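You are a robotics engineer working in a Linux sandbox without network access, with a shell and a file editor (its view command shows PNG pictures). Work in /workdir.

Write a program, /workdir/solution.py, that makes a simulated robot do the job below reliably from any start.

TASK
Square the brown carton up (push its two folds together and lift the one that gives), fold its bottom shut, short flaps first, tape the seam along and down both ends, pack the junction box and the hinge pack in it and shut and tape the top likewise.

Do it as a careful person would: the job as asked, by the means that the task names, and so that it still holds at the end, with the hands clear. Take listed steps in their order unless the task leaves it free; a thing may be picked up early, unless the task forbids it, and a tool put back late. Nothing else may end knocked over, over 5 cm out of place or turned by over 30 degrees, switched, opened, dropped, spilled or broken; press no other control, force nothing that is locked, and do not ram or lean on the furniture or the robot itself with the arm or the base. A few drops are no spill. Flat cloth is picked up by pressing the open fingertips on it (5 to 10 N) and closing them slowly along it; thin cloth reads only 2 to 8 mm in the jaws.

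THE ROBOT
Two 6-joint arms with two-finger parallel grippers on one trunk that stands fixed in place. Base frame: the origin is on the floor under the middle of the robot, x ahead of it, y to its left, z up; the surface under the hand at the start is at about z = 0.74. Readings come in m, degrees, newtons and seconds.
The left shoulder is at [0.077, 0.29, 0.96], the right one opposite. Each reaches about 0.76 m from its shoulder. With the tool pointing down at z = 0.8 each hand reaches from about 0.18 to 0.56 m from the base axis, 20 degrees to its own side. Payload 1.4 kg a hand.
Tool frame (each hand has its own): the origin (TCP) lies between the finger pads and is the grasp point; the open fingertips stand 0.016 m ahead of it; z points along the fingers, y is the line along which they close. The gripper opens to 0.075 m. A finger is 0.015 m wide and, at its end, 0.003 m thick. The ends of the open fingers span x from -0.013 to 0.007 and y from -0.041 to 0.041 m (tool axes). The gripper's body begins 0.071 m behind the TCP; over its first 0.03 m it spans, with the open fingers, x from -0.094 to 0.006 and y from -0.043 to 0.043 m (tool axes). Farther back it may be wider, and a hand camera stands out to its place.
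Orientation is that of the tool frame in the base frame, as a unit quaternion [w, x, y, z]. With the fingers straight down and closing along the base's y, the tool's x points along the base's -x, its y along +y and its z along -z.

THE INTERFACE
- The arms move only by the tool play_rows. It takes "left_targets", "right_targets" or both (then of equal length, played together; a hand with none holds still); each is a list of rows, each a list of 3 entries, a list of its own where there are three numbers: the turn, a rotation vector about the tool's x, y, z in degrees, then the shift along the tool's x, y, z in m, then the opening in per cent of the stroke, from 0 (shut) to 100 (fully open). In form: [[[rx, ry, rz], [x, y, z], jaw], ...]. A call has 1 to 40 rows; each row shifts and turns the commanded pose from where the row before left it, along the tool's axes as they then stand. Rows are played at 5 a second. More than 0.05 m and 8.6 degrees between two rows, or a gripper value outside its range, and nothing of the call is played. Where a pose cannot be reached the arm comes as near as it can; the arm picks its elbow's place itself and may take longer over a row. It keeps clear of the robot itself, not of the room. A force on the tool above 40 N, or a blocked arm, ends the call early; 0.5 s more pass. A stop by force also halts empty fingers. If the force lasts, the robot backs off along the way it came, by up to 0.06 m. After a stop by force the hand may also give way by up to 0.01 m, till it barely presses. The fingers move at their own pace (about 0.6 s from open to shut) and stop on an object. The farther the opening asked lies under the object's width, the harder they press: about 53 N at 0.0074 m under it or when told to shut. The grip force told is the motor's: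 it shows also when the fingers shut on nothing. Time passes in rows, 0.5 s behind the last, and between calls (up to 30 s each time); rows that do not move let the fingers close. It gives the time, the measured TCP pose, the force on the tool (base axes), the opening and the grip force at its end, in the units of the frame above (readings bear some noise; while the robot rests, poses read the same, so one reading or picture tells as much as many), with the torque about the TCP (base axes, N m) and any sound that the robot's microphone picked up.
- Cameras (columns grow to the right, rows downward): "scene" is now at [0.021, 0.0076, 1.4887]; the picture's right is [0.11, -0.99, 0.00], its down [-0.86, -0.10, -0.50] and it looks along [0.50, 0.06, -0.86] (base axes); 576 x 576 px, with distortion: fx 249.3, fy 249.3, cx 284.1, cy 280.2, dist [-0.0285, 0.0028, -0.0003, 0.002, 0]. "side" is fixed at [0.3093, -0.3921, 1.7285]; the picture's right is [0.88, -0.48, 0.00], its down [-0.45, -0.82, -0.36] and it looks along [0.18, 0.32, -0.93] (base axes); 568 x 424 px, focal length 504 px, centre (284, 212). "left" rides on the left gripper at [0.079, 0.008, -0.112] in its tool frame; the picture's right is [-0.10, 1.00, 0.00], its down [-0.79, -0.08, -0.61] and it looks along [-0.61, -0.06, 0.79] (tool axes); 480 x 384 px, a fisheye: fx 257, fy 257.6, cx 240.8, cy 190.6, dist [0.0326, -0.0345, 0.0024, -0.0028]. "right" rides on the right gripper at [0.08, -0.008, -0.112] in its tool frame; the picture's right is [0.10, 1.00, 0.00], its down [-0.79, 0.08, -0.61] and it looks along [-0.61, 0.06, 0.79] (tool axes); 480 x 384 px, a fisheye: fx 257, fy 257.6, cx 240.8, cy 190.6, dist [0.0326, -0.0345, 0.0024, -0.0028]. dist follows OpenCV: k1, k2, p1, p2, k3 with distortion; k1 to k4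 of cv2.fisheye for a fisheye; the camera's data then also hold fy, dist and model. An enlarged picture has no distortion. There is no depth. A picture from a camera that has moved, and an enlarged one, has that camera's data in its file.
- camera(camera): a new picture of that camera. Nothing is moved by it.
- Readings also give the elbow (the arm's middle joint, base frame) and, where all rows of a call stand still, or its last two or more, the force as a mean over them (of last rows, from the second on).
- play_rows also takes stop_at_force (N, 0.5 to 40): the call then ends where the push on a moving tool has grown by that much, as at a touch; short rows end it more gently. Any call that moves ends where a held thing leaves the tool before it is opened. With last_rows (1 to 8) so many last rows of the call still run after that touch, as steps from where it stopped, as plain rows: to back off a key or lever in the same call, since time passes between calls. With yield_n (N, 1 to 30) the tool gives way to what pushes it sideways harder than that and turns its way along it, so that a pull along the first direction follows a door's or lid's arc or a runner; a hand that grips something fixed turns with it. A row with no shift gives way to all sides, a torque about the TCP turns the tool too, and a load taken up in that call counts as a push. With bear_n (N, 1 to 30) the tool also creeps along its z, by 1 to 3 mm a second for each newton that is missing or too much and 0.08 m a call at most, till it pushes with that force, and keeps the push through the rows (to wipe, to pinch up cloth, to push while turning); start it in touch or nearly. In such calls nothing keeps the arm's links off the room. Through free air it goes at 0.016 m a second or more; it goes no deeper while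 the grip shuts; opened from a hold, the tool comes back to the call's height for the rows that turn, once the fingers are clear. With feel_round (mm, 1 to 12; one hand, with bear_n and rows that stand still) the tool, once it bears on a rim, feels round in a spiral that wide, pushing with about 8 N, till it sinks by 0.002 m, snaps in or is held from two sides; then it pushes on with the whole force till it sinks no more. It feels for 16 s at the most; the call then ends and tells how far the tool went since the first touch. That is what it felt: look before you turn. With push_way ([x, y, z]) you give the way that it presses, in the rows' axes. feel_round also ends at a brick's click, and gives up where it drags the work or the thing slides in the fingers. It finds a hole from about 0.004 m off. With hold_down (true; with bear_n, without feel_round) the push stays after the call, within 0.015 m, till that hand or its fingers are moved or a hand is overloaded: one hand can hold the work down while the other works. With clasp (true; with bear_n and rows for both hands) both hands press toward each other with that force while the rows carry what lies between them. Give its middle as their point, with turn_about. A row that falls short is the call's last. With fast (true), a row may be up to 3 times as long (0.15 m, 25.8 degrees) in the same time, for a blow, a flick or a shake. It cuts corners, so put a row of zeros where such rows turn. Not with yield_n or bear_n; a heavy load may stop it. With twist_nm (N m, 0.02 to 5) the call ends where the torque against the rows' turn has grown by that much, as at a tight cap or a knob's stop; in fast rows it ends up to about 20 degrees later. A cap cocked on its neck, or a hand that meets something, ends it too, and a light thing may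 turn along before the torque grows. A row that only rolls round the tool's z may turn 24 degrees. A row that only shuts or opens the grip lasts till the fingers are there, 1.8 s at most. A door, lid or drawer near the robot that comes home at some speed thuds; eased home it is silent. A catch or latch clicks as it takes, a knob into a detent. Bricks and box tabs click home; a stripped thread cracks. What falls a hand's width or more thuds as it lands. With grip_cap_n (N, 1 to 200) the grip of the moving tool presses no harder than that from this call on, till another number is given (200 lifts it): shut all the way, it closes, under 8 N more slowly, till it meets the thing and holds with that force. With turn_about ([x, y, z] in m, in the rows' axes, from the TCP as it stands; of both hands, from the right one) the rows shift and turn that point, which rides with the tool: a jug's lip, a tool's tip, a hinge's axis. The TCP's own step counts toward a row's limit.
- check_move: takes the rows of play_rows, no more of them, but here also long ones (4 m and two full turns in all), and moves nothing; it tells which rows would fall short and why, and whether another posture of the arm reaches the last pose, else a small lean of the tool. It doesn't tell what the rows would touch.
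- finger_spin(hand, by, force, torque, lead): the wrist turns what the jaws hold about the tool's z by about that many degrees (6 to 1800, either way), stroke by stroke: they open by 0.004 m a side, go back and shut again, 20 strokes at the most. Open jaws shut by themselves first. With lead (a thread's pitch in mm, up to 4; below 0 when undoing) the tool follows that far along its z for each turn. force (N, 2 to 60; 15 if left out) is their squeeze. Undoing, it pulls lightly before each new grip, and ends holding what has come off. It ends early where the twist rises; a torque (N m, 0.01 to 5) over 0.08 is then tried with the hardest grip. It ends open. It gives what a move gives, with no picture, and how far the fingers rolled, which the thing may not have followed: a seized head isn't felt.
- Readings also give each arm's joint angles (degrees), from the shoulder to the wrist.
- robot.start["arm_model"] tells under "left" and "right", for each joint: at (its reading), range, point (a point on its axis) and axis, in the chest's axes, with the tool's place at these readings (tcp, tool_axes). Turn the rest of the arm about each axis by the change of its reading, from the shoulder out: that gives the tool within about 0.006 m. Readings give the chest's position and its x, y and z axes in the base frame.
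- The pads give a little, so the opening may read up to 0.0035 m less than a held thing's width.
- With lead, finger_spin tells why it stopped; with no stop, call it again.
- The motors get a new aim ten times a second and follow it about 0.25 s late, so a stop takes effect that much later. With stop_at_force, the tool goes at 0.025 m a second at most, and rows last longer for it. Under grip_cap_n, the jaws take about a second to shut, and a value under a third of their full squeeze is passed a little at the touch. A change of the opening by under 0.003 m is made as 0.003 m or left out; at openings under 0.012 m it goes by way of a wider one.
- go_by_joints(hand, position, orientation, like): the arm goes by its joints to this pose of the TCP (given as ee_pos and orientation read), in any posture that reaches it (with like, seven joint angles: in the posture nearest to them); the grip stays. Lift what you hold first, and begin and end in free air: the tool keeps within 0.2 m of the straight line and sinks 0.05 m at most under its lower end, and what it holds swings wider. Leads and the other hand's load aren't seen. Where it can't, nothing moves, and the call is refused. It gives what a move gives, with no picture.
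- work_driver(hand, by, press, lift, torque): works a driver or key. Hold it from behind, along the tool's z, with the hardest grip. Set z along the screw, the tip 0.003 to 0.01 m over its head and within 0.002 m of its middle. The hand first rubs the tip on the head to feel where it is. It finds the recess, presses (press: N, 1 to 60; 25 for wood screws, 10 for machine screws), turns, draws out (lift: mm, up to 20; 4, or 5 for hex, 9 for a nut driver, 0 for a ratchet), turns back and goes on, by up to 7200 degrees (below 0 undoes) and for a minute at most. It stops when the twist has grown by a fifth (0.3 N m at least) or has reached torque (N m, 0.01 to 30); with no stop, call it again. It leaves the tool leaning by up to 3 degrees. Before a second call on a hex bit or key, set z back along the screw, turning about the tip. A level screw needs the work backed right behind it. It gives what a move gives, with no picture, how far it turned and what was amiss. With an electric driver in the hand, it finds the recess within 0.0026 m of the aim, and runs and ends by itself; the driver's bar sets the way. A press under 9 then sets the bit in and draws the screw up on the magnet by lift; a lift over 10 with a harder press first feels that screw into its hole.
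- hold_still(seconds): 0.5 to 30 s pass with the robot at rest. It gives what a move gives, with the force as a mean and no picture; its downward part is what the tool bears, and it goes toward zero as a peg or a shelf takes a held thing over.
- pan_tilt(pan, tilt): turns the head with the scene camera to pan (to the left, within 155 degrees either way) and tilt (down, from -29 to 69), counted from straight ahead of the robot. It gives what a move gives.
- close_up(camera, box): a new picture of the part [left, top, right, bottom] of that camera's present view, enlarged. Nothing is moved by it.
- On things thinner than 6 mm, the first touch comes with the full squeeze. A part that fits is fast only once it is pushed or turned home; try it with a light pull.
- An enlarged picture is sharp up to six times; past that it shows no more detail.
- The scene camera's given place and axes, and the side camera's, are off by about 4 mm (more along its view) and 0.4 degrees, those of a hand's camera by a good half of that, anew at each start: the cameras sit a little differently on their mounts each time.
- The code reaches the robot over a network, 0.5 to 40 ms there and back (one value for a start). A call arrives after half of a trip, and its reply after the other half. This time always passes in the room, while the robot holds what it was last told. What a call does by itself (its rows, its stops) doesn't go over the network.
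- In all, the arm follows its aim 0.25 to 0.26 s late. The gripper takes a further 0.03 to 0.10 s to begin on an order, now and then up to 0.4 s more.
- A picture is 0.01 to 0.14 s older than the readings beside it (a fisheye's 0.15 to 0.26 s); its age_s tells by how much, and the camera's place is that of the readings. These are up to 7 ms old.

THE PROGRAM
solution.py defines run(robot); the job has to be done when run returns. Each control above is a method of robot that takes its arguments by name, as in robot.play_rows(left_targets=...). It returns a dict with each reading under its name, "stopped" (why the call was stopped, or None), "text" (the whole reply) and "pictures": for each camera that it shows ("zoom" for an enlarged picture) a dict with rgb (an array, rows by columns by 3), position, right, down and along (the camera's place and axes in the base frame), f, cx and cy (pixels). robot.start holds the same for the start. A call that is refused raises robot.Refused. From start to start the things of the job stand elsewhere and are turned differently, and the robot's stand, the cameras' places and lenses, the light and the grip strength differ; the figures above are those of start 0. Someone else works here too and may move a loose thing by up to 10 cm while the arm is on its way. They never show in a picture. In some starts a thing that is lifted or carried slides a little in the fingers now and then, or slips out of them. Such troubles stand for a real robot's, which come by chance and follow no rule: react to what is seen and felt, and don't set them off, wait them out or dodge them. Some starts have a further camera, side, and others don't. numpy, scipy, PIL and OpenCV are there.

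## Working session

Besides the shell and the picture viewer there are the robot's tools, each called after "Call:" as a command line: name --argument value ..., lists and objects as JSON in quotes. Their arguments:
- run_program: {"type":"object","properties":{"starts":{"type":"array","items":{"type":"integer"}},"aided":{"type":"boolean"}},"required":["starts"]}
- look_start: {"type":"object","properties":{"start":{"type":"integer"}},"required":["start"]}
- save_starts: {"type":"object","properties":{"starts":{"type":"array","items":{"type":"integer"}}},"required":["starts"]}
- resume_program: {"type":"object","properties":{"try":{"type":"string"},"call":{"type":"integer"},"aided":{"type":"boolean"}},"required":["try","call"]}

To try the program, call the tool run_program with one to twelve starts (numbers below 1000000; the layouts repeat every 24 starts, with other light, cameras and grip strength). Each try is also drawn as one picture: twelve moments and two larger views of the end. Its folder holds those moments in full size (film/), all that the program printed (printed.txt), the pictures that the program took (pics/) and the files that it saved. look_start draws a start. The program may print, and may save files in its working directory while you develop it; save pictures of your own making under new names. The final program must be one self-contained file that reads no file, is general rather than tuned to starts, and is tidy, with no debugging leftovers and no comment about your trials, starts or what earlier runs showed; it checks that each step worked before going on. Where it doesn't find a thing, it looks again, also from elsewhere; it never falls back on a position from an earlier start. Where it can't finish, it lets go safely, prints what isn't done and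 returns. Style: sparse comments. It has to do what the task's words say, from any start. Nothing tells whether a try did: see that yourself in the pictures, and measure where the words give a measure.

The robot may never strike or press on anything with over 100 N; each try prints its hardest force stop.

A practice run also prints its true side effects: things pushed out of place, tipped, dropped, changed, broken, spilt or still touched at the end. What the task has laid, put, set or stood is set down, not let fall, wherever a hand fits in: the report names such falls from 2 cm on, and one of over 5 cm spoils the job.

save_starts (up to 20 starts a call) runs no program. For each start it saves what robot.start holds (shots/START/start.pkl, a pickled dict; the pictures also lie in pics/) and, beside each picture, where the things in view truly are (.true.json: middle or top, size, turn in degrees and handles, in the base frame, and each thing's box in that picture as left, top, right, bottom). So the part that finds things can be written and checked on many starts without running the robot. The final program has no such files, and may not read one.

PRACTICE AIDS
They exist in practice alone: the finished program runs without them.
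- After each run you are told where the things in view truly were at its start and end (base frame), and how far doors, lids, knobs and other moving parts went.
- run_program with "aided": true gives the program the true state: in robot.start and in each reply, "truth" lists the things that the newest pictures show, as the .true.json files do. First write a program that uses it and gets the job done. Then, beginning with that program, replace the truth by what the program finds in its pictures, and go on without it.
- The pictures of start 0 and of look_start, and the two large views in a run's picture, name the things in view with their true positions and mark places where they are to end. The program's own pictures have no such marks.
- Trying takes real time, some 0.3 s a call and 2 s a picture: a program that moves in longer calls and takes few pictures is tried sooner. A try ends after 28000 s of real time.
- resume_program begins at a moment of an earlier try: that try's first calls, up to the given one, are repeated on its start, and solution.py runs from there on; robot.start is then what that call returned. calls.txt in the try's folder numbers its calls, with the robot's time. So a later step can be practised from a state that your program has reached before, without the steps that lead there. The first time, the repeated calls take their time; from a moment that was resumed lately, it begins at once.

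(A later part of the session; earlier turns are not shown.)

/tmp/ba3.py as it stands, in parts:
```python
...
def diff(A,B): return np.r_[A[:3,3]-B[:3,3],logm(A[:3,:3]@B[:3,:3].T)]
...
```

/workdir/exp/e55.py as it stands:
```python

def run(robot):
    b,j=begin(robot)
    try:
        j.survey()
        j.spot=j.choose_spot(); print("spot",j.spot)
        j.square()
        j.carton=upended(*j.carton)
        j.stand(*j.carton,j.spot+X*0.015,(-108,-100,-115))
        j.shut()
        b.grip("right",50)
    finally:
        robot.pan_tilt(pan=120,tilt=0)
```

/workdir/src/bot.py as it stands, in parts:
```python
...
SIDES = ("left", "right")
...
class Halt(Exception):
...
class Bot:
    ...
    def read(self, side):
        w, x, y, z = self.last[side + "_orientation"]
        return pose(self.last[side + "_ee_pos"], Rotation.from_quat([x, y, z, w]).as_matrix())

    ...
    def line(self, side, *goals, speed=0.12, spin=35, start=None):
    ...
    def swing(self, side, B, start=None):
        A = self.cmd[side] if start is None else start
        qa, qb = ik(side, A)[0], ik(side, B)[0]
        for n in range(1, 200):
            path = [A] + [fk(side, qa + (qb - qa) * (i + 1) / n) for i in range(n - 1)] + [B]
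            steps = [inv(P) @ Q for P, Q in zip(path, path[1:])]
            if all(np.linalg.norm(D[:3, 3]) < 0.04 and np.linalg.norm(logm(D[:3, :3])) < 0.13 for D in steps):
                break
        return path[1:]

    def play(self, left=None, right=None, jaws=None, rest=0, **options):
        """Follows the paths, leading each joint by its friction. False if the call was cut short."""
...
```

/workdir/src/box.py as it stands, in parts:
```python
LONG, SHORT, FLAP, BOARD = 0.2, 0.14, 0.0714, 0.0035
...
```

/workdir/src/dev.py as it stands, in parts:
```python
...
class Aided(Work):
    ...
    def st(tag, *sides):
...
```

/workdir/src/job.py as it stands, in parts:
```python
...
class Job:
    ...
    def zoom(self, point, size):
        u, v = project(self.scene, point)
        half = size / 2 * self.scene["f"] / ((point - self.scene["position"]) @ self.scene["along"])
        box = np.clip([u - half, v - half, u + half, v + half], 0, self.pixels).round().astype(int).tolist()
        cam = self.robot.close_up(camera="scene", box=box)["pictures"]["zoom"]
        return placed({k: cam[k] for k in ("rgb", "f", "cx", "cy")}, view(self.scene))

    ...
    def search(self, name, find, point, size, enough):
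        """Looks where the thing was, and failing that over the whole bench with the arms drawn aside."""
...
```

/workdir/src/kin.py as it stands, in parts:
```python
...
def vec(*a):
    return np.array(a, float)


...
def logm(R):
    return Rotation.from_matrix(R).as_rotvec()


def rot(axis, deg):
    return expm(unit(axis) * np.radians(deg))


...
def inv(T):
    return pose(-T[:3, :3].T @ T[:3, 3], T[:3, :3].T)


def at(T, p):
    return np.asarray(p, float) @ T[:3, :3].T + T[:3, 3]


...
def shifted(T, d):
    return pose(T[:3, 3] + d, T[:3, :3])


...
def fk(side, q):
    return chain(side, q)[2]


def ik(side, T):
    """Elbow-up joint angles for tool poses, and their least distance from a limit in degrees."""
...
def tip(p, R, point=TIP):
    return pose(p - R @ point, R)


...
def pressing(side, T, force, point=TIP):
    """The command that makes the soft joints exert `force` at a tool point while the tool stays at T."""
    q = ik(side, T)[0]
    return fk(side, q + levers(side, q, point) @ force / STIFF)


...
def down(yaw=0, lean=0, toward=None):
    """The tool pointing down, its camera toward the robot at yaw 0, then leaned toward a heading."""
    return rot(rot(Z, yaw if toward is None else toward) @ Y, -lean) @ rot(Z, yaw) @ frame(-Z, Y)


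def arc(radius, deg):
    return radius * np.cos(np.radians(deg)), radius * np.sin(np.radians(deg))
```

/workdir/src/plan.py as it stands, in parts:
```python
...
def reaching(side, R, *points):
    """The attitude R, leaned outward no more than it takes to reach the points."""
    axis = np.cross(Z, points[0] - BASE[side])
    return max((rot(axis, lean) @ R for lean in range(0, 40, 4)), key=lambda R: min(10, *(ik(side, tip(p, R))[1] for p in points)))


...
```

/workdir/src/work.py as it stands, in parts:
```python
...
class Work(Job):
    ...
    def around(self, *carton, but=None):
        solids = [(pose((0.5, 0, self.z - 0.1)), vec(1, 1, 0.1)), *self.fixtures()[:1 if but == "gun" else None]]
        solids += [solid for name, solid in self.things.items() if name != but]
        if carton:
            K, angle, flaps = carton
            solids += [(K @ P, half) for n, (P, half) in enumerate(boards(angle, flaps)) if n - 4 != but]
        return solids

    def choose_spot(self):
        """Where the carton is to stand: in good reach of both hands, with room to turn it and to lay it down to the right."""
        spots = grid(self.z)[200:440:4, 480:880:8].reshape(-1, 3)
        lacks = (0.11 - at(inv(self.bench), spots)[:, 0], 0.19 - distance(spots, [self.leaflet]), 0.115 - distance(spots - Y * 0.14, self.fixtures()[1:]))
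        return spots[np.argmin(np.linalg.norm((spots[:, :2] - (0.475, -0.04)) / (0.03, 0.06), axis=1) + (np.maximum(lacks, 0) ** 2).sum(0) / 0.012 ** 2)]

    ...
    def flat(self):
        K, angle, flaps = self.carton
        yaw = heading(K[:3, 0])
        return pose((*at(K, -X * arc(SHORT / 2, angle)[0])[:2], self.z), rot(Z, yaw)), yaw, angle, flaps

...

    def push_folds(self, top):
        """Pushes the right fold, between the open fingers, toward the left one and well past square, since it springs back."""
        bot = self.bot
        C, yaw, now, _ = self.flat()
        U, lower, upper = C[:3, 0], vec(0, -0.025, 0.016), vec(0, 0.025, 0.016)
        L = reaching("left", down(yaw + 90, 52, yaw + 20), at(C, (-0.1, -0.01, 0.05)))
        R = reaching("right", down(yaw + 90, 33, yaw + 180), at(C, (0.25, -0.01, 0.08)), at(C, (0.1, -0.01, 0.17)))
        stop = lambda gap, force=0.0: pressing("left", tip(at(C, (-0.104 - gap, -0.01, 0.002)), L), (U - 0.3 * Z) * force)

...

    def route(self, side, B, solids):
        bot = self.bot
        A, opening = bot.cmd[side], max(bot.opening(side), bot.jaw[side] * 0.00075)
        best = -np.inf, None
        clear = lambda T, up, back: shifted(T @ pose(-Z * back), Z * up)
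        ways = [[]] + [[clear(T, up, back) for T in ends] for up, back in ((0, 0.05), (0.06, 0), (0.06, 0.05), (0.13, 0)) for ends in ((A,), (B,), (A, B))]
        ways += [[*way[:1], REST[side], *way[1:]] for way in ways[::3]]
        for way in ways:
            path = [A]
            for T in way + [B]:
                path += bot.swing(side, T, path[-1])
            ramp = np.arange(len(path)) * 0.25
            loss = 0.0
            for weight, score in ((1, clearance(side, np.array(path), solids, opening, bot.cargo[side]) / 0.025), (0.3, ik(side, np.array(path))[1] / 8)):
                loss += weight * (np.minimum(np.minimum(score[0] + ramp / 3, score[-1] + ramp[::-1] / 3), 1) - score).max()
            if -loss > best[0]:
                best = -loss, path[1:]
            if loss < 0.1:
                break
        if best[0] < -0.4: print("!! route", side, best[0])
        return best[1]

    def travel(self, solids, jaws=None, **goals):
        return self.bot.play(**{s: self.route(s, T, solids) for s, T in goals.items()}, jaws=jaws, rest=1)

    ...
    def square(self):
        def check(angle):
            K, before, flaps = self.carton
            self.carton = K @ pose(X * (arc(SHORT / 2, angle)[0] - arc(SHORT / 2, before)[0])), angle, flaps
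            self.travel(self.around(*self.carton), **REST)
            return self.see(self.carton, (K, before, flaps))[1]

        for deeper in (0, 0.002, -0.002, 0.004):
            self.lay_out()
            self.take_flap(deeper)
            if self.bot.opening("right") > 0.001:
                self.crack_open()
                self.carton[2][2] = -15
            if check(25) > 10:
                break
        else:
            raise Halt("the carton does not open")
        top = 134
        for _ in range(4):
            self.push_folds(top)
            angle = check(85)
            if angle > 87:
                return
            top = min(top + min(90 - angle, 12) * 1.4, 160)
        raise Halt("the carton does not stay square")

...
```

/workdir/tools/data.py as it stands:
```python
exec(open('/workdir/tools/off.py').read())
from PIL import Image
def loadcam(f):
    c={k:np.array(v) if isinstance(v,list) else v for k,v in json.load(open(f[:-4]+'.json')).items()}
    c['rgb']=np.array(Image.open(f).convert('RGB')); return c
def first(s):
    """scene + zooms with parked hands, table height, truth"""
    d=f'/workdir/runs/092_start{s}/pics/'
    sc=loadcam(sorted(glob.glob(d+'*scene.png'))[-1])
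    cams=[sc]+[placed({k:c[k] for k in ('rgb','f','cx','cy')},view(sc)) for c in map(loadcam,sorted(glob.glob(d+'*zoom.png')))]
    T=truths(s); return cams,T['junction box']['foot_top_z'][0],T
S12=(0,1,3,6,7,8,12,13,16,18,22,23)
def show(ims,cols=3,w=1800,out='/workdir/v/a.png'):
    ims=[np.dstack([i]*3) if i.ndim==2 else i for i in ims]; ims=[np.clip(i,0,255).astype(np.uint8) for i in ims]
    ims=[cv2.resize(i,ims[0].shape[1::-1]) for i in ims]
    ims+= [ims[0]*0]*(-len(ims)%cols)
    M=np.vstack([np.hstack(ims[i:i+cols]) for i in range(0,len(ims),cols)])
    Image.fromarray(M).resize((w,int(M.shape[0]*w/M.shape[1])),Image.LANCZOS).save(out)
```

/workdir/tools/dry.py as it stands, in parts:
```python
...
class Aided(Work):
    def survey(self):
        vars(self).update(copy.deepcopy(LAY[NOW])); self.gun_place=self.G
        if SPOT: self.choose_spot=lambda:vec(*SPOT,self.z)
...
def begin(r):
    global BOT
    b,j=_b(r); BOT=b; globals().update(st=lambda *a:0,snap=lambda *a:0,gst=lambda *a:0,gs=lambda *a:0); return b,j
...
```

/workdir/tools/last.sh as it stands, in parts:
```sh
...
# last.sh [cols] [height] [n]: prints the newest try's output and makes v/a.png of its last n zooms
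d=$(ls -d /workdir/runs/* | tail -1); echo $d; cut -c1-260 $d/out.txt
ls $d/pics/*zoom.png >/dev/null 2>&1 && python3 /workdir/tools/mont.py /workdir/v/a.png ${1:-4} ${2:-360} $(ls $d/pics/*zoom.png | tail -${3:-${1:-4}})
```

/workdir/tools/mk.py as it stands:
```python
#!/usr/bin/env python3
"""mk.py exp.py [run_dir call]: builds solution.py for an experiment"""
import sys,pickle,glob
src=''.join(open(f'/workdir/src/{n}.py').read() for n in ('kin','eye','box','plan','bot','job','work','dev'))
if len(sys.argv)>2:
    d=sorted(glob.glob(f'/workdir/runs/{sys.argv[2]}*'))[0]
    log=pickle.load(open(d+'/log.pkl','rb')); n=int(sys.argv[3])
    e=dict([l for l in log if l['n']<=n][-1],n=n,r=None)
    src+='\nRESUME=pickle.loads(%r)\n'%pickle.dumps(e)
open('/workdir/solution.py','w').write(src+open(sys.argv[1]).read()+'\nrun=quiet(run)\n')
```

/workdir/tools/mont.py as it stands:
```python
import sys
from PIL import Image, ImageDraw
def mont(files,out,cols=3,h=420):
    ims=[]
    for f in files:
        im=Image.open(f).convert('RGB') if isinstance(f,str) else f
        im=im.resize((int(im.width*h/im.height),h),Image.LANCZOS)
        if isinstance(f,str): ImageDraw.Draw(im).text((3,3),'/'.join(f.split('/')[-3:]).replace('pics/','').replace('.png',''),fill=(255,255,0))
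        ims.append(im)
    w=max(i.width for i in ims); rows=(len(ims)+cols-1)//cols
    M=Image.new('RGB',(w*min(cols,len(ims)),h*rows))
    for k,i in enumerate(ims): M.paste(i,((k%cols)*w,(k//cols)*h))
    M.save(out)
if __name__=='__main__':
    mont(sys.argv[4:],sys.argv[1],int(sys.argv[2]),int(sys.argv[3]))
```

```bash
cd /workdir && python3 - <<'E'
s=open('src/work.py').read()
a=s.index('    def push_folds('); b=s.index('    def route(')
s=s[:a]+'''    def push_folds(self, seconds):
        """Pushes the right fold, between the open fingers, toward the left one and holds it well past square, since it springs back."""
        bot = self.bot
        C, yaw, angle, _ = self.flat()
        U, pad = C[:3, 0], vec(0, -0.025, 0.016)
        L = reaching("left", down(yaw + 90, 52, yaw + 20), at(C, (-0.1, -0.01, 0.05)))
        R = reaching("right", down(yaw + 90, 33, yaw + 180), at(C, (0.24, -0.01, 0.09)), at(C, (0.15, -0.01, 0.19)))
        stop = lambda gap, force=0.0: pressing("left", tip(at(C, (-0.104 - gap, -0.01, 0.002 + gap / 4)), L), (U - 0.3 * Z) * force)

        def push(a, force=0.0, gap=0.0):
            u, h = np.subtract(arc(SHORT, a), arc(0.028, max(a, 57)))
            way = rot(C[:3, 1], -np.interp(a, (0, 30, 90, 110, 130), (0, 15, 42, 50, 76))) @ -U
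            return pressing("right", tip(at(C, (0.103 + u + gap, -0.01, 0.004 + h)), R, pad), way * force, pad)

        self.travel(self.around(*self.carton), dict(left=0, right=67), left=shifted(stop(0.025), Z * 0.025), right=shifted(push(angle, gap=0.02), Z * 0.02))
        bot.play(left=bot.line("left", stop(0.012), stop(0, 2), speed=0.05), right=bot.line("right", push(angle, gap=0.012), push(angle), speed=0.05)); st("ready", *SIDES)
        angles = np.arange(angle, 137, 3)
        bot.play(left=[stop(0, 3) if a < 122 else stop((a - 122) * 0.006) for a in angles], right=[push(a, 3) for a in angles] + [push(136, 6)], rest=round(seconds * 5)); st("top", *SIDES)
        bot.play(right=[push(a) for a in range(135, 84, -6)] + [shifted(push(85, gap=0.02), Z * 0.03)]); st("free")

'''+s[b:]
a=s.index('        top = 134\n'); b=s.index('        raise Halt("the carton does not stay square")')
s=s[:a]+'''        for seconds in (6, 4, 8, 12):
            self.push_folds(seconds)
            if check(88) > 86:
                return
'''+s[b:]
open('src/work.py','w').write(s)
s=open('src/bot.py').read()
s=s.replace('''        qa, qb = ik(side, A)[0], ik(side, B)[0]
        for n in range(1, 200):
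            path = [A] + [fk(side, qa + (qb - qa) * (i + 1) / n) for i in range(n - 1)] + [B]
            steps = [inv(P) @ Q for P, Q in zip(path, path[1:])]
            if all(np.linalg.norm(D[:3, 3]) < 0.04 and np.linalg.norm(logm(D[:3, :3])) < 0.13 for D in steps):
                break
        return path[1:]
''','''        ends = ik(side, A)[0], ik(side, B)[0]
        path = np.array([fk(side, q) for q in np.linspace(*ends, 9)])
        steps = np.diff(path, axis=0)
        n = int(8 * max(np.linalg.norm(steps[:, :3, 3], axis=1).max() / 0.04, np.linalg.norm(steps[:, :3, :3], axis=(1, 2)).max() / 0.18))
        return [fk(side, q) for q in np.linspace(*ends, n + 2)[1:-1]] + [B]
''')
open('src/bot.py','w').write(s)
E
cat > /tmp/e.py <<'E'
def run(robot):
    b,j=begin(robot); j.survey(); j.spot=j.choose_spot()
    try: j.square()
    finally: print(j.flat()[0][:2,3],j.flat()[1])
E
python3 tools/dry.py /tmp/e.py 0 1 3 6 7 8 12 13 16 18 22 23 | sed -E 's/grasp [^|]*\| //g; s/floor -0.006//' | cut -c1-400
```

```text
0 102s cpu 2: slide 6 {'left': ([-0.14, -0.09], 6), 'right': ([0.0, 0.09], 6)} | lean 47  | [ 0.4748 -0.0656] -85.0 | 
1 82s cpu 2: slide 25 {'left': ([-0.14, 0.09], 25), 'right': ([0.0, -0.09], 25)} | lean 50  | !! limit right -40.0 [ -1. 74. -59. 85. -32. -18.] | [ 0.5382 -0.0122] -75.0 | Traceback (most recent call last): | File "/workdir/tools/dry.py", line 53, in <module> | try: run(R) | ~~~^^^ | File "<string>", line 3, in run | File "<string>", line 1381, in square | File "<string>", line 965, in push_folds
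3 120s cpu 2: draw left 1.82 [0. 0.016 0.016] | slide 9 {'left': ([-0.14, -0.09], 9), 'right': ([0.0, 0.09], 9)} | lean 44  | [ 0.4684 -0.0623] -86.0 | 
6 153s cpu 3: draw right 1.8 [ 0. -0.016 0.016] | draw right 1.74 [ 0. -0.016 0.016] | draw right 1.8 [ 0. -0.016 0.016] | slide 15 {'right': ([0.0, 0.0], 15)} | lean 44  | [ 0.4697 -0.0765] -85.0 | 
7 125s cpu 3: draw right 1.78 [ 0. -0.016 0.016] | slide 21 {'left': ([-0.14, -0.09], 21), 'right': ([0.0, 0.09], 21)} | lean 44  | [ 0.4674 -0.0736] -86.0 | 
8 99s cpu 2: slide 16 {'left': ([-0.14, -0.09], 16), 'right': ([0.1, -0.09], 16)} | lean 50  | [0.4588 0.0716] -78.0 | 
12 122s cpu 2: draw left 1.78 [0. 0.016 0.016] | slide 12 {'left': ([-0.14, -0.09], 12), 'right': ([0.0, 0.09], 12)} | lean 47  | [ 0.4717 -0.0586] -86.99999999999999 | 
13 120s cpu 2: draw left 1.81 [0. 0.016 0.016] | slide 12 {'left': ([-0.14, -0.09], 12), 'right': ([0.0, 0.09], 12)} | lean 47  | [ 0.4732 -0.0572] -86.0 | 
16 96s cpu 2: draw right 1.69 [ 0. -0.016 0.016] | slide 20 {'right': ([0.0, 0.0], 20)} | lean 50  | HANDS 22 ['take_flap'] | !! limit right -11.2 [-11. 73. -59. 89. -31. -24.] | [ 0.4929 -0.0971] -80.0 | Traceback (most recent call last): | File "/workdir/tools/dry.py", line 53, in <module> | try: run(R) | ~~~^^^ | File "<string>", line 3, in run | File "<string>", line 1381, in square | File "<s
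18 102s cpu 2: slide 9 {'left': ([-0.14, -0.09], 9), 'right': ([0.0, 0.09], 9)} | !! limit right -0.4 [ 56. 24. 51. -3. 28. -33.] | lean 32  | [ 0.4074 -0.0136] -95.0 | 
22 85s cpu 2: slide 21 {'left': ([-0.14, -0.09], 21), 'right': ([0.0, 0.09], 21)} | HANDS 9 ['slide', 'travel'] | HANDS 29 ['lay_out', 'slide'] | lean 47  | [ 0.4737 -0.061 ] -86.0 | 
23 131s cpu 2: draw right 1.78 [ 0. -0.016 0.016] | draw left 1.81 [ 0. -0.016 0.016] | slide 11 {'left': ([-0.14, -0.09], 11), 'right': ([0.0, 0.09], 11)} | lean 44  | [ 0.4678 -0.0635] -87.0 | 
```

```bash
cd /workdir && sed -i 's/axis = np.cross(Z, points\[0\] - BASE\[side\])/axis = np.cross(points[0] - BASE[side], Z)/' src/plan.py && python3 - <<'E'
s=open('/workdir/exp/e55.py').read()
s=s.replace("(-108,-100,-115)","(-106,-98)").replace("    finally:","    except Halt as e: print('HALT',e)\n    finally:")
open('/workdir/exp/e55.py','w').write(s)
E
python3 tools/dry.py exp/e55.py 1 6 8 16 18 | sed -E 's/grasp [^|]*\| //g; s/floor -0.006//; s/np.int64//g' | cut -c1-700; python3 tools/mk.py exp/e55.py
```

```text
1 202s cpu 3: spot [ 0.515 -0.01 0.741] | slide 25 {'left': ([-0.14, 0.09], 25), 'right': ([0.0, -0.09], 25)} | lean 50  | stand -0.15 right (0.025, -45, 1) -16.0 | fold {'left': (24), 'right': (8)} | !! limit left -1.2 [-15. 50. -59. 73. 24. -8.] | nip 0.79 (20, 12, 0.024) | hold 0.97 [ 0.2 -0.7 -0.6] [-0.9 -0.4 0.2] | roll 0.85 (12, 80) | roll 0.79 (0, 90) | 
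6 247s cpu 4: spot [ 0.49 -0.06 0.744] | draw right 1.8 [ 0. -0.016 0.016] | draw right 1.74 [ 0. -0.016 0.016] | draw right 1.8 [ 0. -0.016 0.016] | slide 15 {'right': ([0.0, 0.0], 15)} | lean 44  | stand 0.47 right (0, -45, 1) -16.0 | fold {'left': (24), 'right': (8)} | nip 0.79 (20, 12, 0.024) | hold 0.97 [ 0.2 -0.7 -0.6] [-0.9 -0.4 0.2] | roll 0.8 (0, 75) | roll 0.34 (0, 90) | 
8 193s cpu 3: spot [0.465 0.01 0.745] | slide 16 {'left': ([-0.14, -0.09], 16), 'right': ([0.1, -0.09], 16)} | lean 50  | stand 0.65 right (0.025, -45, 1) -16.0 | fold {'left': (20), 'right': (8)} | nip 0.79 (20, 12, 0.024) | hold 0.97 [ 0.2 -0.7 -0.6] [-0.9 -0.4 0.2] | roll 0.93 (0, 80) | roll 0.71 (0, 90) | 
16 215s cpu 3: spot [ 0.515 -0.07 0.741] | draw right 1.69 [ 0. -0.016 0.016] | slide 20 {'right': ([0.0, 0.0], 20)} | lean 50  | HANDS 22 ['take_flap'] | stand 0.1 right (0.025, -45, 1) -16.0 | fold {'left': (28), 'right': (8)} | nip 0.79 (20, 12, 0.024) | hold 0.97 [ 0.2 -0.7 -0.6] [-0.9 -0.4 0.2] | roll 0.8 (0, 75) | roll 0.28 (0, 90) | 
18 196s cpu 4: spot [0.385 0. 0.74 ] | slide 9 {'left': ([-0.14, -0.09], 9), 'right': ([0.0, 0.09], 9)} | !! limit right -0.4 [ 56. 24. 51. -3. 28. -33.] | lean 32  | stand 0.85 right (0, -30, 1) -16.0 | fold {'left': (12), 'right': (8)} | nip 0.79 (20, 12, 0.024) | hold 0.87 [-0.3 -0.9 -0.3] [ 0.1 0.3 -0.9] | roll 0.36 (0, 80) | roll 0.48 (0, 85) | !! limit left -5.2 [ -4. 46. -20. 94. 67. 120.] | 
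```

```bash
cd /workdir && cat > tools/sum.py <<'E'
#!/usr/bin/env python3
"""sum.py [pattern] [run]: filtered lines of the newest run, and v/a.png of each start's last zoom"""
import sys,glob,re,subprocess
pat=sys.argv[1] if len(sys.argv)>1 else 'see|!!|HALT|Error'
run=sys.argv[2] if len(sys.argv)>2 else sorted(glob.glob('/workdir/runs/*'))[-1].split('/')[-1][:3]
last=[]
for d in sorted(glob.glob(f'/workdir/runs/{run}*')):
    L=[re.sub(r'\[ ','[',re.sub(' +',' ',l.strip()))[:130] for l in open(d+'/out.txt') if re.search(pat,l)]
    print('##',d.split('/')[-1],' | '.join(L))
    last+=sorted(glob.glob(d+'/pics/*zoom.png'),key=lambda f:int(f.split('/')[-1].split('_')[0]))[-1:]
subprocess.run(['python3','/workdir/tools/mont.py','/workdir/v/a.png',str(min(4,len(last))),'340',*last])
E
chmod +x tools/sum.py
```

```text
(no output)
```

Call:
run_program --starts '[1,16,18,3]' --aided true

```text
start 1: the program ran to its end; ended at 405 s after 226 calls; force stops 7, the hardest at 62 N; side effects: carton back bottom is still touched; carton front bottom is still touched; picture: runs/102_start1/film.png
truly, at the start (base frame, m): brown carton middle [0.587, -0.179, 0.743], turned -9.0 degrees; junction box middle [0.5, 0.09, 0.762], turned 120.0 degrees; brown carton inside top [0.581, -0.218, 0.815], turned -9.0 degrees; hinge pack middle [0.625, 0.17, 0.758], turned -166.0 degrees; brown carton left bottom flap middle [0.545, -0.25, 0.749], turned to 0.0 degrees (shut 90.0, open 0.0); brown carton left wall middle [0.557, -0.174, 0.749], turned to 2.0 degrees (shut 90.0, open 0.0); brown carton front bottom flap middle [0.574, -0.259, 0.743], turned to 0.0 degrees (shut 90.0, open 0.0); brown carton left top flap middle [0.57, -0.098, 0.749],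 turned to 0.0 degrees (shut 90.0, open 0.0); brown carton front top flap middle [0.6, -0.099, 0.743], turned to 0.0 degrees (shut 90.0, open 0.0); brown carton back bottom flap middle [0.712, -0.282, 0.752], turned to 0.0 degrees (shut 90.0, open 0.0); brown carton back wall middle [0.725, -0.202, 0.752], turned to 178.0 degrees (shut 90.0, open 0.0); brown carton back top flap middle [0.738, -0.121, 0.752], turned to 0.0 degrees (shut 90.0, open 0.0)
truly, at the end (base frame, m): brown carton middle [0.45, 0.011, 0.858], turned -105.0 degrees; junction box middle [0.514, 0.342, 0.762], turned -174.0 degrees; brown carton inside top [0.519, -0.008, 0.897], turned -105.0 degrees; hinge pack middle [0.625, 0.22, 0.758], turned 171.0 degrees; brown carton left bottom flap middle [0.537, 0.056, 0.9], turned to 90.0 degrees (shut 90.0, open 0.0); brown carton left wall middle [0.547, 0.091, 0.858], turned to 90.1 degrees (shut 90.0, open 0.0); brown carton front bottom flap middle [0.485, 0.002, 0.903], turned to 90.3 degrees (shut 90.0, open 0.0); brown carton back bottom flap middle [0.555, -0.017, 0.903], turned to 90.3 degrees (shut 90.0, open 0.0); brown carton right bottom flap middle [0.502, -0.071, 0.9], turned to 90.0 degrees (shut 90.0, open 0.0); brown carton right wall middle [0.493, -0.106, 0.858], turned to 90.1 degrees (shut 90.0, open 0.0); brown carton back wall middle [0.589, -0.026, 0.858], turned to 89.9 degrees (shut 90.0, open 0.0); brown carton left top flap middle [0.547, 0.091, 0.78], turned to -1.1 degrees (shut 90.0, open 0.0); brown carton front top flap middle [0.452, 0.011, 0.777], turned to 2.3 degrees (shut 90.0, open 0.0); brown carton back top flap middle [0.589, -0.026, 0.777], turned to -0.4 degrees (shut 90.0, open 0.0); brown carton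 right top flap middle [0.493, -0.105, 0.78], turned to 1.1 degrees (shut 90.0, open 0.0); leaflet middle [0.957, -0.061, 0.874], turned -68.0 degrees
truly, parts that move: brown carton left bottom flap turns from 90 (shut) to 0 (open) degrees: 0 at the start, 0 to 105.1 on the way, 90 at the end; brown carton left wall turns from 90 (shut) to 0 (open) degrees: 2 at the start, 2 to 135 on the way, 90.1 at the end; brown carton front bottom flap turns from 90 (shut) to 0 (open) degrees: 0 at the start, -0.2 to 90.3 on the way, 90.3 at the end; brown carton left top flap turns from 90 (shut) to 0 (open) degrees: 0 at the start, -3.1 to 0.4 on the way, -1.1 at the end; brown carton front top flap turns from 90 (shut) to 0 (open) degrees: 0 at the start, -0.8 to 3.7 on the way, 2.3 at the end; brown carton back bottom flap turns from 90 (shut) to 0 (open) degrees: 0 at the start, -30.1 to 90.3 on the way, 90.3 at the end; brown carton back wall turns from 90 (shut) to 0 (open) degrees: 178 at the start, 45 to 178 on the way, 89.9 at the end; brown carton back top flap turns from 90 (shut) to 0 (open) degrees: 0 at the start, -3.2 to 3.6 on the way, -0.4 at the end

start 16: the program ran to its end; ended at 220 s after 116 calls; force stops 0; side effects: none; picture: runs/102_start16/film.png
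truly, at the start (base frame, m): brown carton middle [0.519, -0.291, 0.742], turned -68.0 degrees; junction box middle [0.544, -0.055, 0.762], turned 119.0 degrees; brown carton inside top [0.482, -0.306, 0.814], turned -68.0 degrees; hinge pack middle [0.698, -0.039, 0.758], turned 114.0 degrees; brown carton left bottom flap middle [0.436, -0.292, 0.749], turned to 0.0 degrees (shut 90.0, open 0.0); brown carton front bottom flap middle [0.444, -0.322, 0.742], turned to 0.0 degrees (shut 90.0, open 0.0); brown carton left wall middle [0.508, -0.263, 0.749], turned to 2.0 degrees (shut 90.0, open 0.0); brown carton back bottom flap middle [0.496, -0.451, 0.751], turned to 0.0 degrees (shut 90.0, open 0.0); brown carton left top flap middle [0.58, -0.234, 0.749], turned to 0.0 degrees (shut 90.0, open 0.0); brown carton back wall middle [0.571, -0.421, 0.751], turned to 178.0 degrees (shut 90.0, open 0.0); brown carton front top flap middle [0.595, -0.261, 0.742], turned to 0.0 degrees (shut 90.0, open 0.0)
truly, at the end (base frame, m): brown carton middle [0.497, -0.121, 0.742], turned -46.0 degrees; junction box middle [0.588, 0.203, 0.762], turned 170.0 degrees; brown carton inside top [0.468, -0.149, 0.814], turned -46.0 degrees; hinge pack middle [0.605, 0.105, 0.758], turned 161.0 degrees; brown carton front bottom flap middle [0.438, -0.178, 0.742], turned to -0.0 degrees (shut 90.0, open 0.0); brown carton left bottom flap middle [0.42, -0.153, 0.749], turned to 0.3 degrees (shut 90.0, open 0.0); brown carton back bottom flap middle [0.535, -0.279, 0.751], turned to 0.0 degrees (shut 90.0, open 0.0); brown carton left wall middle [0.476, -0.1, 0.749], turned to 2.0 degrees (shut 90.0, open 0.0); brown carton back wall middle [0.594, -0.222, 0.751], turned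 to 178.0 degrees (shut 90.0, open 0.0); brown carton left top flap middle [0.532, -0.046, 0.749], turned to 0.0 degrees (shut 90.0, open 0.0); brown carton front top flap middle [0.556, -0.065, 0.743], turned to 0.1 degrees (shut 90.0, open 0.0); brown carton back top flap middle [0.652, -0.166, 0.751], turned to 0.5 degrees (shut 90.0, open 0.0); red tape gun middle [0.53, -0.618, 0.77], turned 2.0 degrees
truly, parts that move: brown carton left bottom flap turns from 90 (shut) to 0 (open) degrees: 0 at the start, 0 to 0.4 on the way, 0.3 at the end; brown carton front bottom flap turns from 90 (shut) to 0 (open) degrees: 0 at the start, 0 to 0 on the way, -0 at the end; brown carton left wall turns from 90 (shut) to 0 (open) degrees: 2 at the start, 2 to 2 on the way, 2 at the end; brown carton back bottom flap turns from 90 (shut) to 0 (open) degrees: 0 at the start, 0 to 0 on the way, 0 at the end; brown carton left top flap turns from 90 (shut) to 0 (open) degrees: 0 at the start, 0 to 0 on the way, 0 at the end; brown carton back wall turns from 90 (shut) to 0 (open) degrees: 178 at the start, 178 to 178 on the way, 178 at the end; brown carton front top flap turns from 90 (shut) to 0 (open) degrees: 0 at the start, 0 to 0.1 on the way, 0.1 at the end; brown carton back top flap turns from 90 (shut) to 0 (open) degrees: 0 at the start, 0 to 0.5 on the way, 0.5 at the end

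start 18: the program ran to its end; ended at 414 s after 224 calls; force stops 0; side effects: none; picture: runs/102_start18/film.png
truly, at the start (base frame, m): brown carton middle [0.348, -0.097, 0.742], turned -71.0 degrees; junction box middle [0.33, 0.09, 0.761], turned 3.0 degrees; brown carton inside top [0.311, -0.11, 0.814], turned -71.0 degrees; hinge pack middle [0.479, 0.093, 0.757], turned 113.0 degrees; brown carton back wall middle [0.393, -0.23, 0.751], turned to 178.0 degrees (shut 90.0, open 0.0); brown carton back top flap middle [0.47, -0.203, 0.751], turned to 0.0 degrees (shut 90.0, open 0.0); brown carton back bottom flap middle [0.316, -0.256, 0.751], turned to 0.0 degrees (shut 90.0, open 0.0); brown carton left wall middle [0.338, -0.069, 0.748], turned to 2.0 degrees (shut 90.0, open 0.0); brown carton front top flap middle [0.425, -0.071, 0.742], turned to 0.0 degrees (shut 90.0, open 0.0); brown carton front bottom flap middle [0.271, -0.124, 0.742], turned to 0.0 degrees (shut 90.0, open 0.0); brown carton left top flap middle [0.412, -0.044, 0.748], turned to 0.0 degrees (shut 90.0, open 0.0); brown carton left bottom flap middle [0.265, -0.094, 0.748], turned to 0.0 degrees (shut 90.0, open 0.0); leaflet middle [0.656, -0.202, 0.873], turned -95.0 degrees; red tape gun middle [0.315, -0.486, 0.769], turned 1.0 degrees
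truly, at the end (base frame, m): brown carton middle [0.305, -0.073, 0.857], turned -102.0 degrees; brown carton inside top [0.375, -0.089, 0.896], turned -102.0 degrees; hinge pack middle [0.624, 0.145, 0.757], turned 158.0 degrees; brown carton left wall middle [0.397, 0.011, 0.857], turned to 89.8 degrees (shut 90.0, open 0.0); brown carton right bottom flap middle [0.361, -0.153, 0.9], turned to 87.7 degrees (shut 90.0, open 0.0); brown carton front bottom flap middle [0.323, -0.077, 0.933], turned to 31.3 degrees (shut 90.0, open 0.0); brown carton left top flap middle [0.397, 0.01, 0.779], turned to 1.1 degrees (shut 90.0, open 0.0); brown carton right wall middle [0.354, -0.188, 0.857], turned to 89.8 degrees (shut 90.0, open 0.0); brown carton left bottom flap middle [0.39, -0.024, 0.902], turned to 84.4 degrees (shut 90.0, open 0.0); brown carton back bottom flap middle [0.427, -0.1, 0.932], turned to 32.6 degrees (shut 90.0, open 0.0); brown carton front top flap middle [0.306, -0.073, 0.775], turned to 1.1 degrees (shut 90.0, open 0.0); brown carton back wall middle [0.446, -0.104, 0.857], turned to 90.2 degrees (shut 90.0, open 0.0); brown carton right top flap middle [0.353, -0.188, 0.779], turned to 1.1 degrees (shut 90.0, open 0.0); brown carton back top flap middle [0.445, -0.104, 0.775], turned to 0.7 degrees (shut 90.0, open 0.0); red tape gun middle [0.315, -0.486, 0.769], turned 1.0 degrees; leaflet middle [0.715, -0.195, 0.873], turned -91.0 degrees
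truly, parts that move: brown carton back wall turns from 90 (shut) to 0 (open) degrees: 178 at the start, 45 to 178 on the way, 90.2 at the end; brown carton back top flap turns from 90 (shut) to 0 (open) degrees: 0 at the start, -2.6 to 1.7 on the way, 0.7 at the end; brown carton back bottom flap turns from 90 (shut) to 0 (open) degrees: 0 at the start, -48.8 to 61.4 on the way, 32.6 at the end; brown carton left wall turns from 90 (shut) to 0 (open) degrees: 2 at the start, 2 to 135 on the way, 89.8 at the end; brown carton front top flap turns from 90 (shut) to 0 (open) degrees: 0 at the start, -0.3 to 4.3 on the way, 1.1 at the end; brown carton front bottom flap turns from 90 (shut) to 0 (open) degrees: 0 at the start, -2.7 to 64.6 on the way, 31.3 at the end; brown carton left top flap turns from 90 (shut) to 0 (open) degrees: 0 at the start, -2.4 to 1.2 on the way, 1.1 at the end; brown carton left bottom flap turns from 90 (shut) to 0 (open) degrees: 0 at the start, 0 to 108.3 on the way, 84.4 at the end

start 3: the program ran to its end; ended at 2952 s after 1114 calls; force stops 0; side effects: none; picture: runs/102_start3/film.png
truly, at the start (base frame, m): brown carton middle [0.521, -0.123, 0.734], turned -80.0 degrees; junction box middle [0.492, 0.115, 0.754], turned 33.0 degrees; brown carton inside top [0.482, -0.13, 0.806], turned -80.0 degrees; hinge pack middle [0.594, 0.157, 0.75], turned -89.0 degrees; brown carton back bottom flap middle [0.466, -0.275, 0.743], turned to 0.0 degrees (shut 90.0, open 0.0); red tape gun middle [0.563, -0.5, 0.762], turned -12.0 degrees; brown carton back wall middle [0.546, -0.261, 0.743], turned to 178.0 degrees (shut 90.0, open 0.0)
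truly, at the end (base frame, m): brown carton middle [0.468, -0.079, 0.734], turned -76.0 degrees; junction box middle [0.516, 0.285, 0.754], turned -3.0 degrees; brown carton inside top [0.43, -0.088, 0.806], turned -76.0 degrees; hinge pack middle [0.606, 0.154, 0.75], turned -90.0 degrees; brown carton back bottom flap middle [0.424, -0.234, 0.743], turned to 0.0 degrees (shut 90.0, open 0.0); brown carton back wall middle [0.503, -0.214, 0.743], turned to 178.0 degrees (shut 90.0, open 0.0); brown carton front bottom flap middle [0.39, -0.099, 0.734], turned to 0.0 degrees (shut 90.0, open 0.0); brown carton back top flap middle [0.582, -0.194, 0.743], turned to 0.5 degrees (shut 90.0, open 0.0); red tape gun middle [0.563, -0.5, 0.762], turned -12.0 degrees; brown carton left bottom flap middle [0.386, -0.069, 0.741], turned to 0.4 degrees (shut 90.0, open 0.0); brown carton left wall middle [0.461, -0.049, 0.741], turned to 2.0 degrees (shut 90.0, open 0.0)
truly, parts that move: brown carton back bottom flap turns from 90 (shut) to 0 (open) degrees: 0 at the start, 0 to 0 on the way, 0 at the end; brown carton back wall turns from 90 (shut) to 0 (open) degrees: 178 at the start, 178 to 178 on the way, 178 at the end; brown carton front bottom flap turns from 90 (shut) to 0 (open) degrees: 0 at the start, 0 to 0 on the way, 0 at the end; brown carton left bottom flap turns from 90 (shut) to 0 (open) degrees: 0 at the start, 0 to 0.4 on the way, 0.4 at the end; brown carton back top flap turns from 90 (shut) to 0 (open) degrees: 0 at the start, 0 to 0.6 on the way, 0.5 at the end; brown carton left wall turns from 90 (shut) to 0 (open) degrees: 2 at the start, 2 to 2 on the way, 2 at the end; brown carton front top flap turns from 90 (shut) to 0 (open) degrees: 0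 at the start, 0 to 0.1 on the way, 0.1 at the end; brown carton left top flap turns from 90 (shut) to 0 (open) degrees: 0 at the start, 0 to 0 on the way, 0 at the end
```

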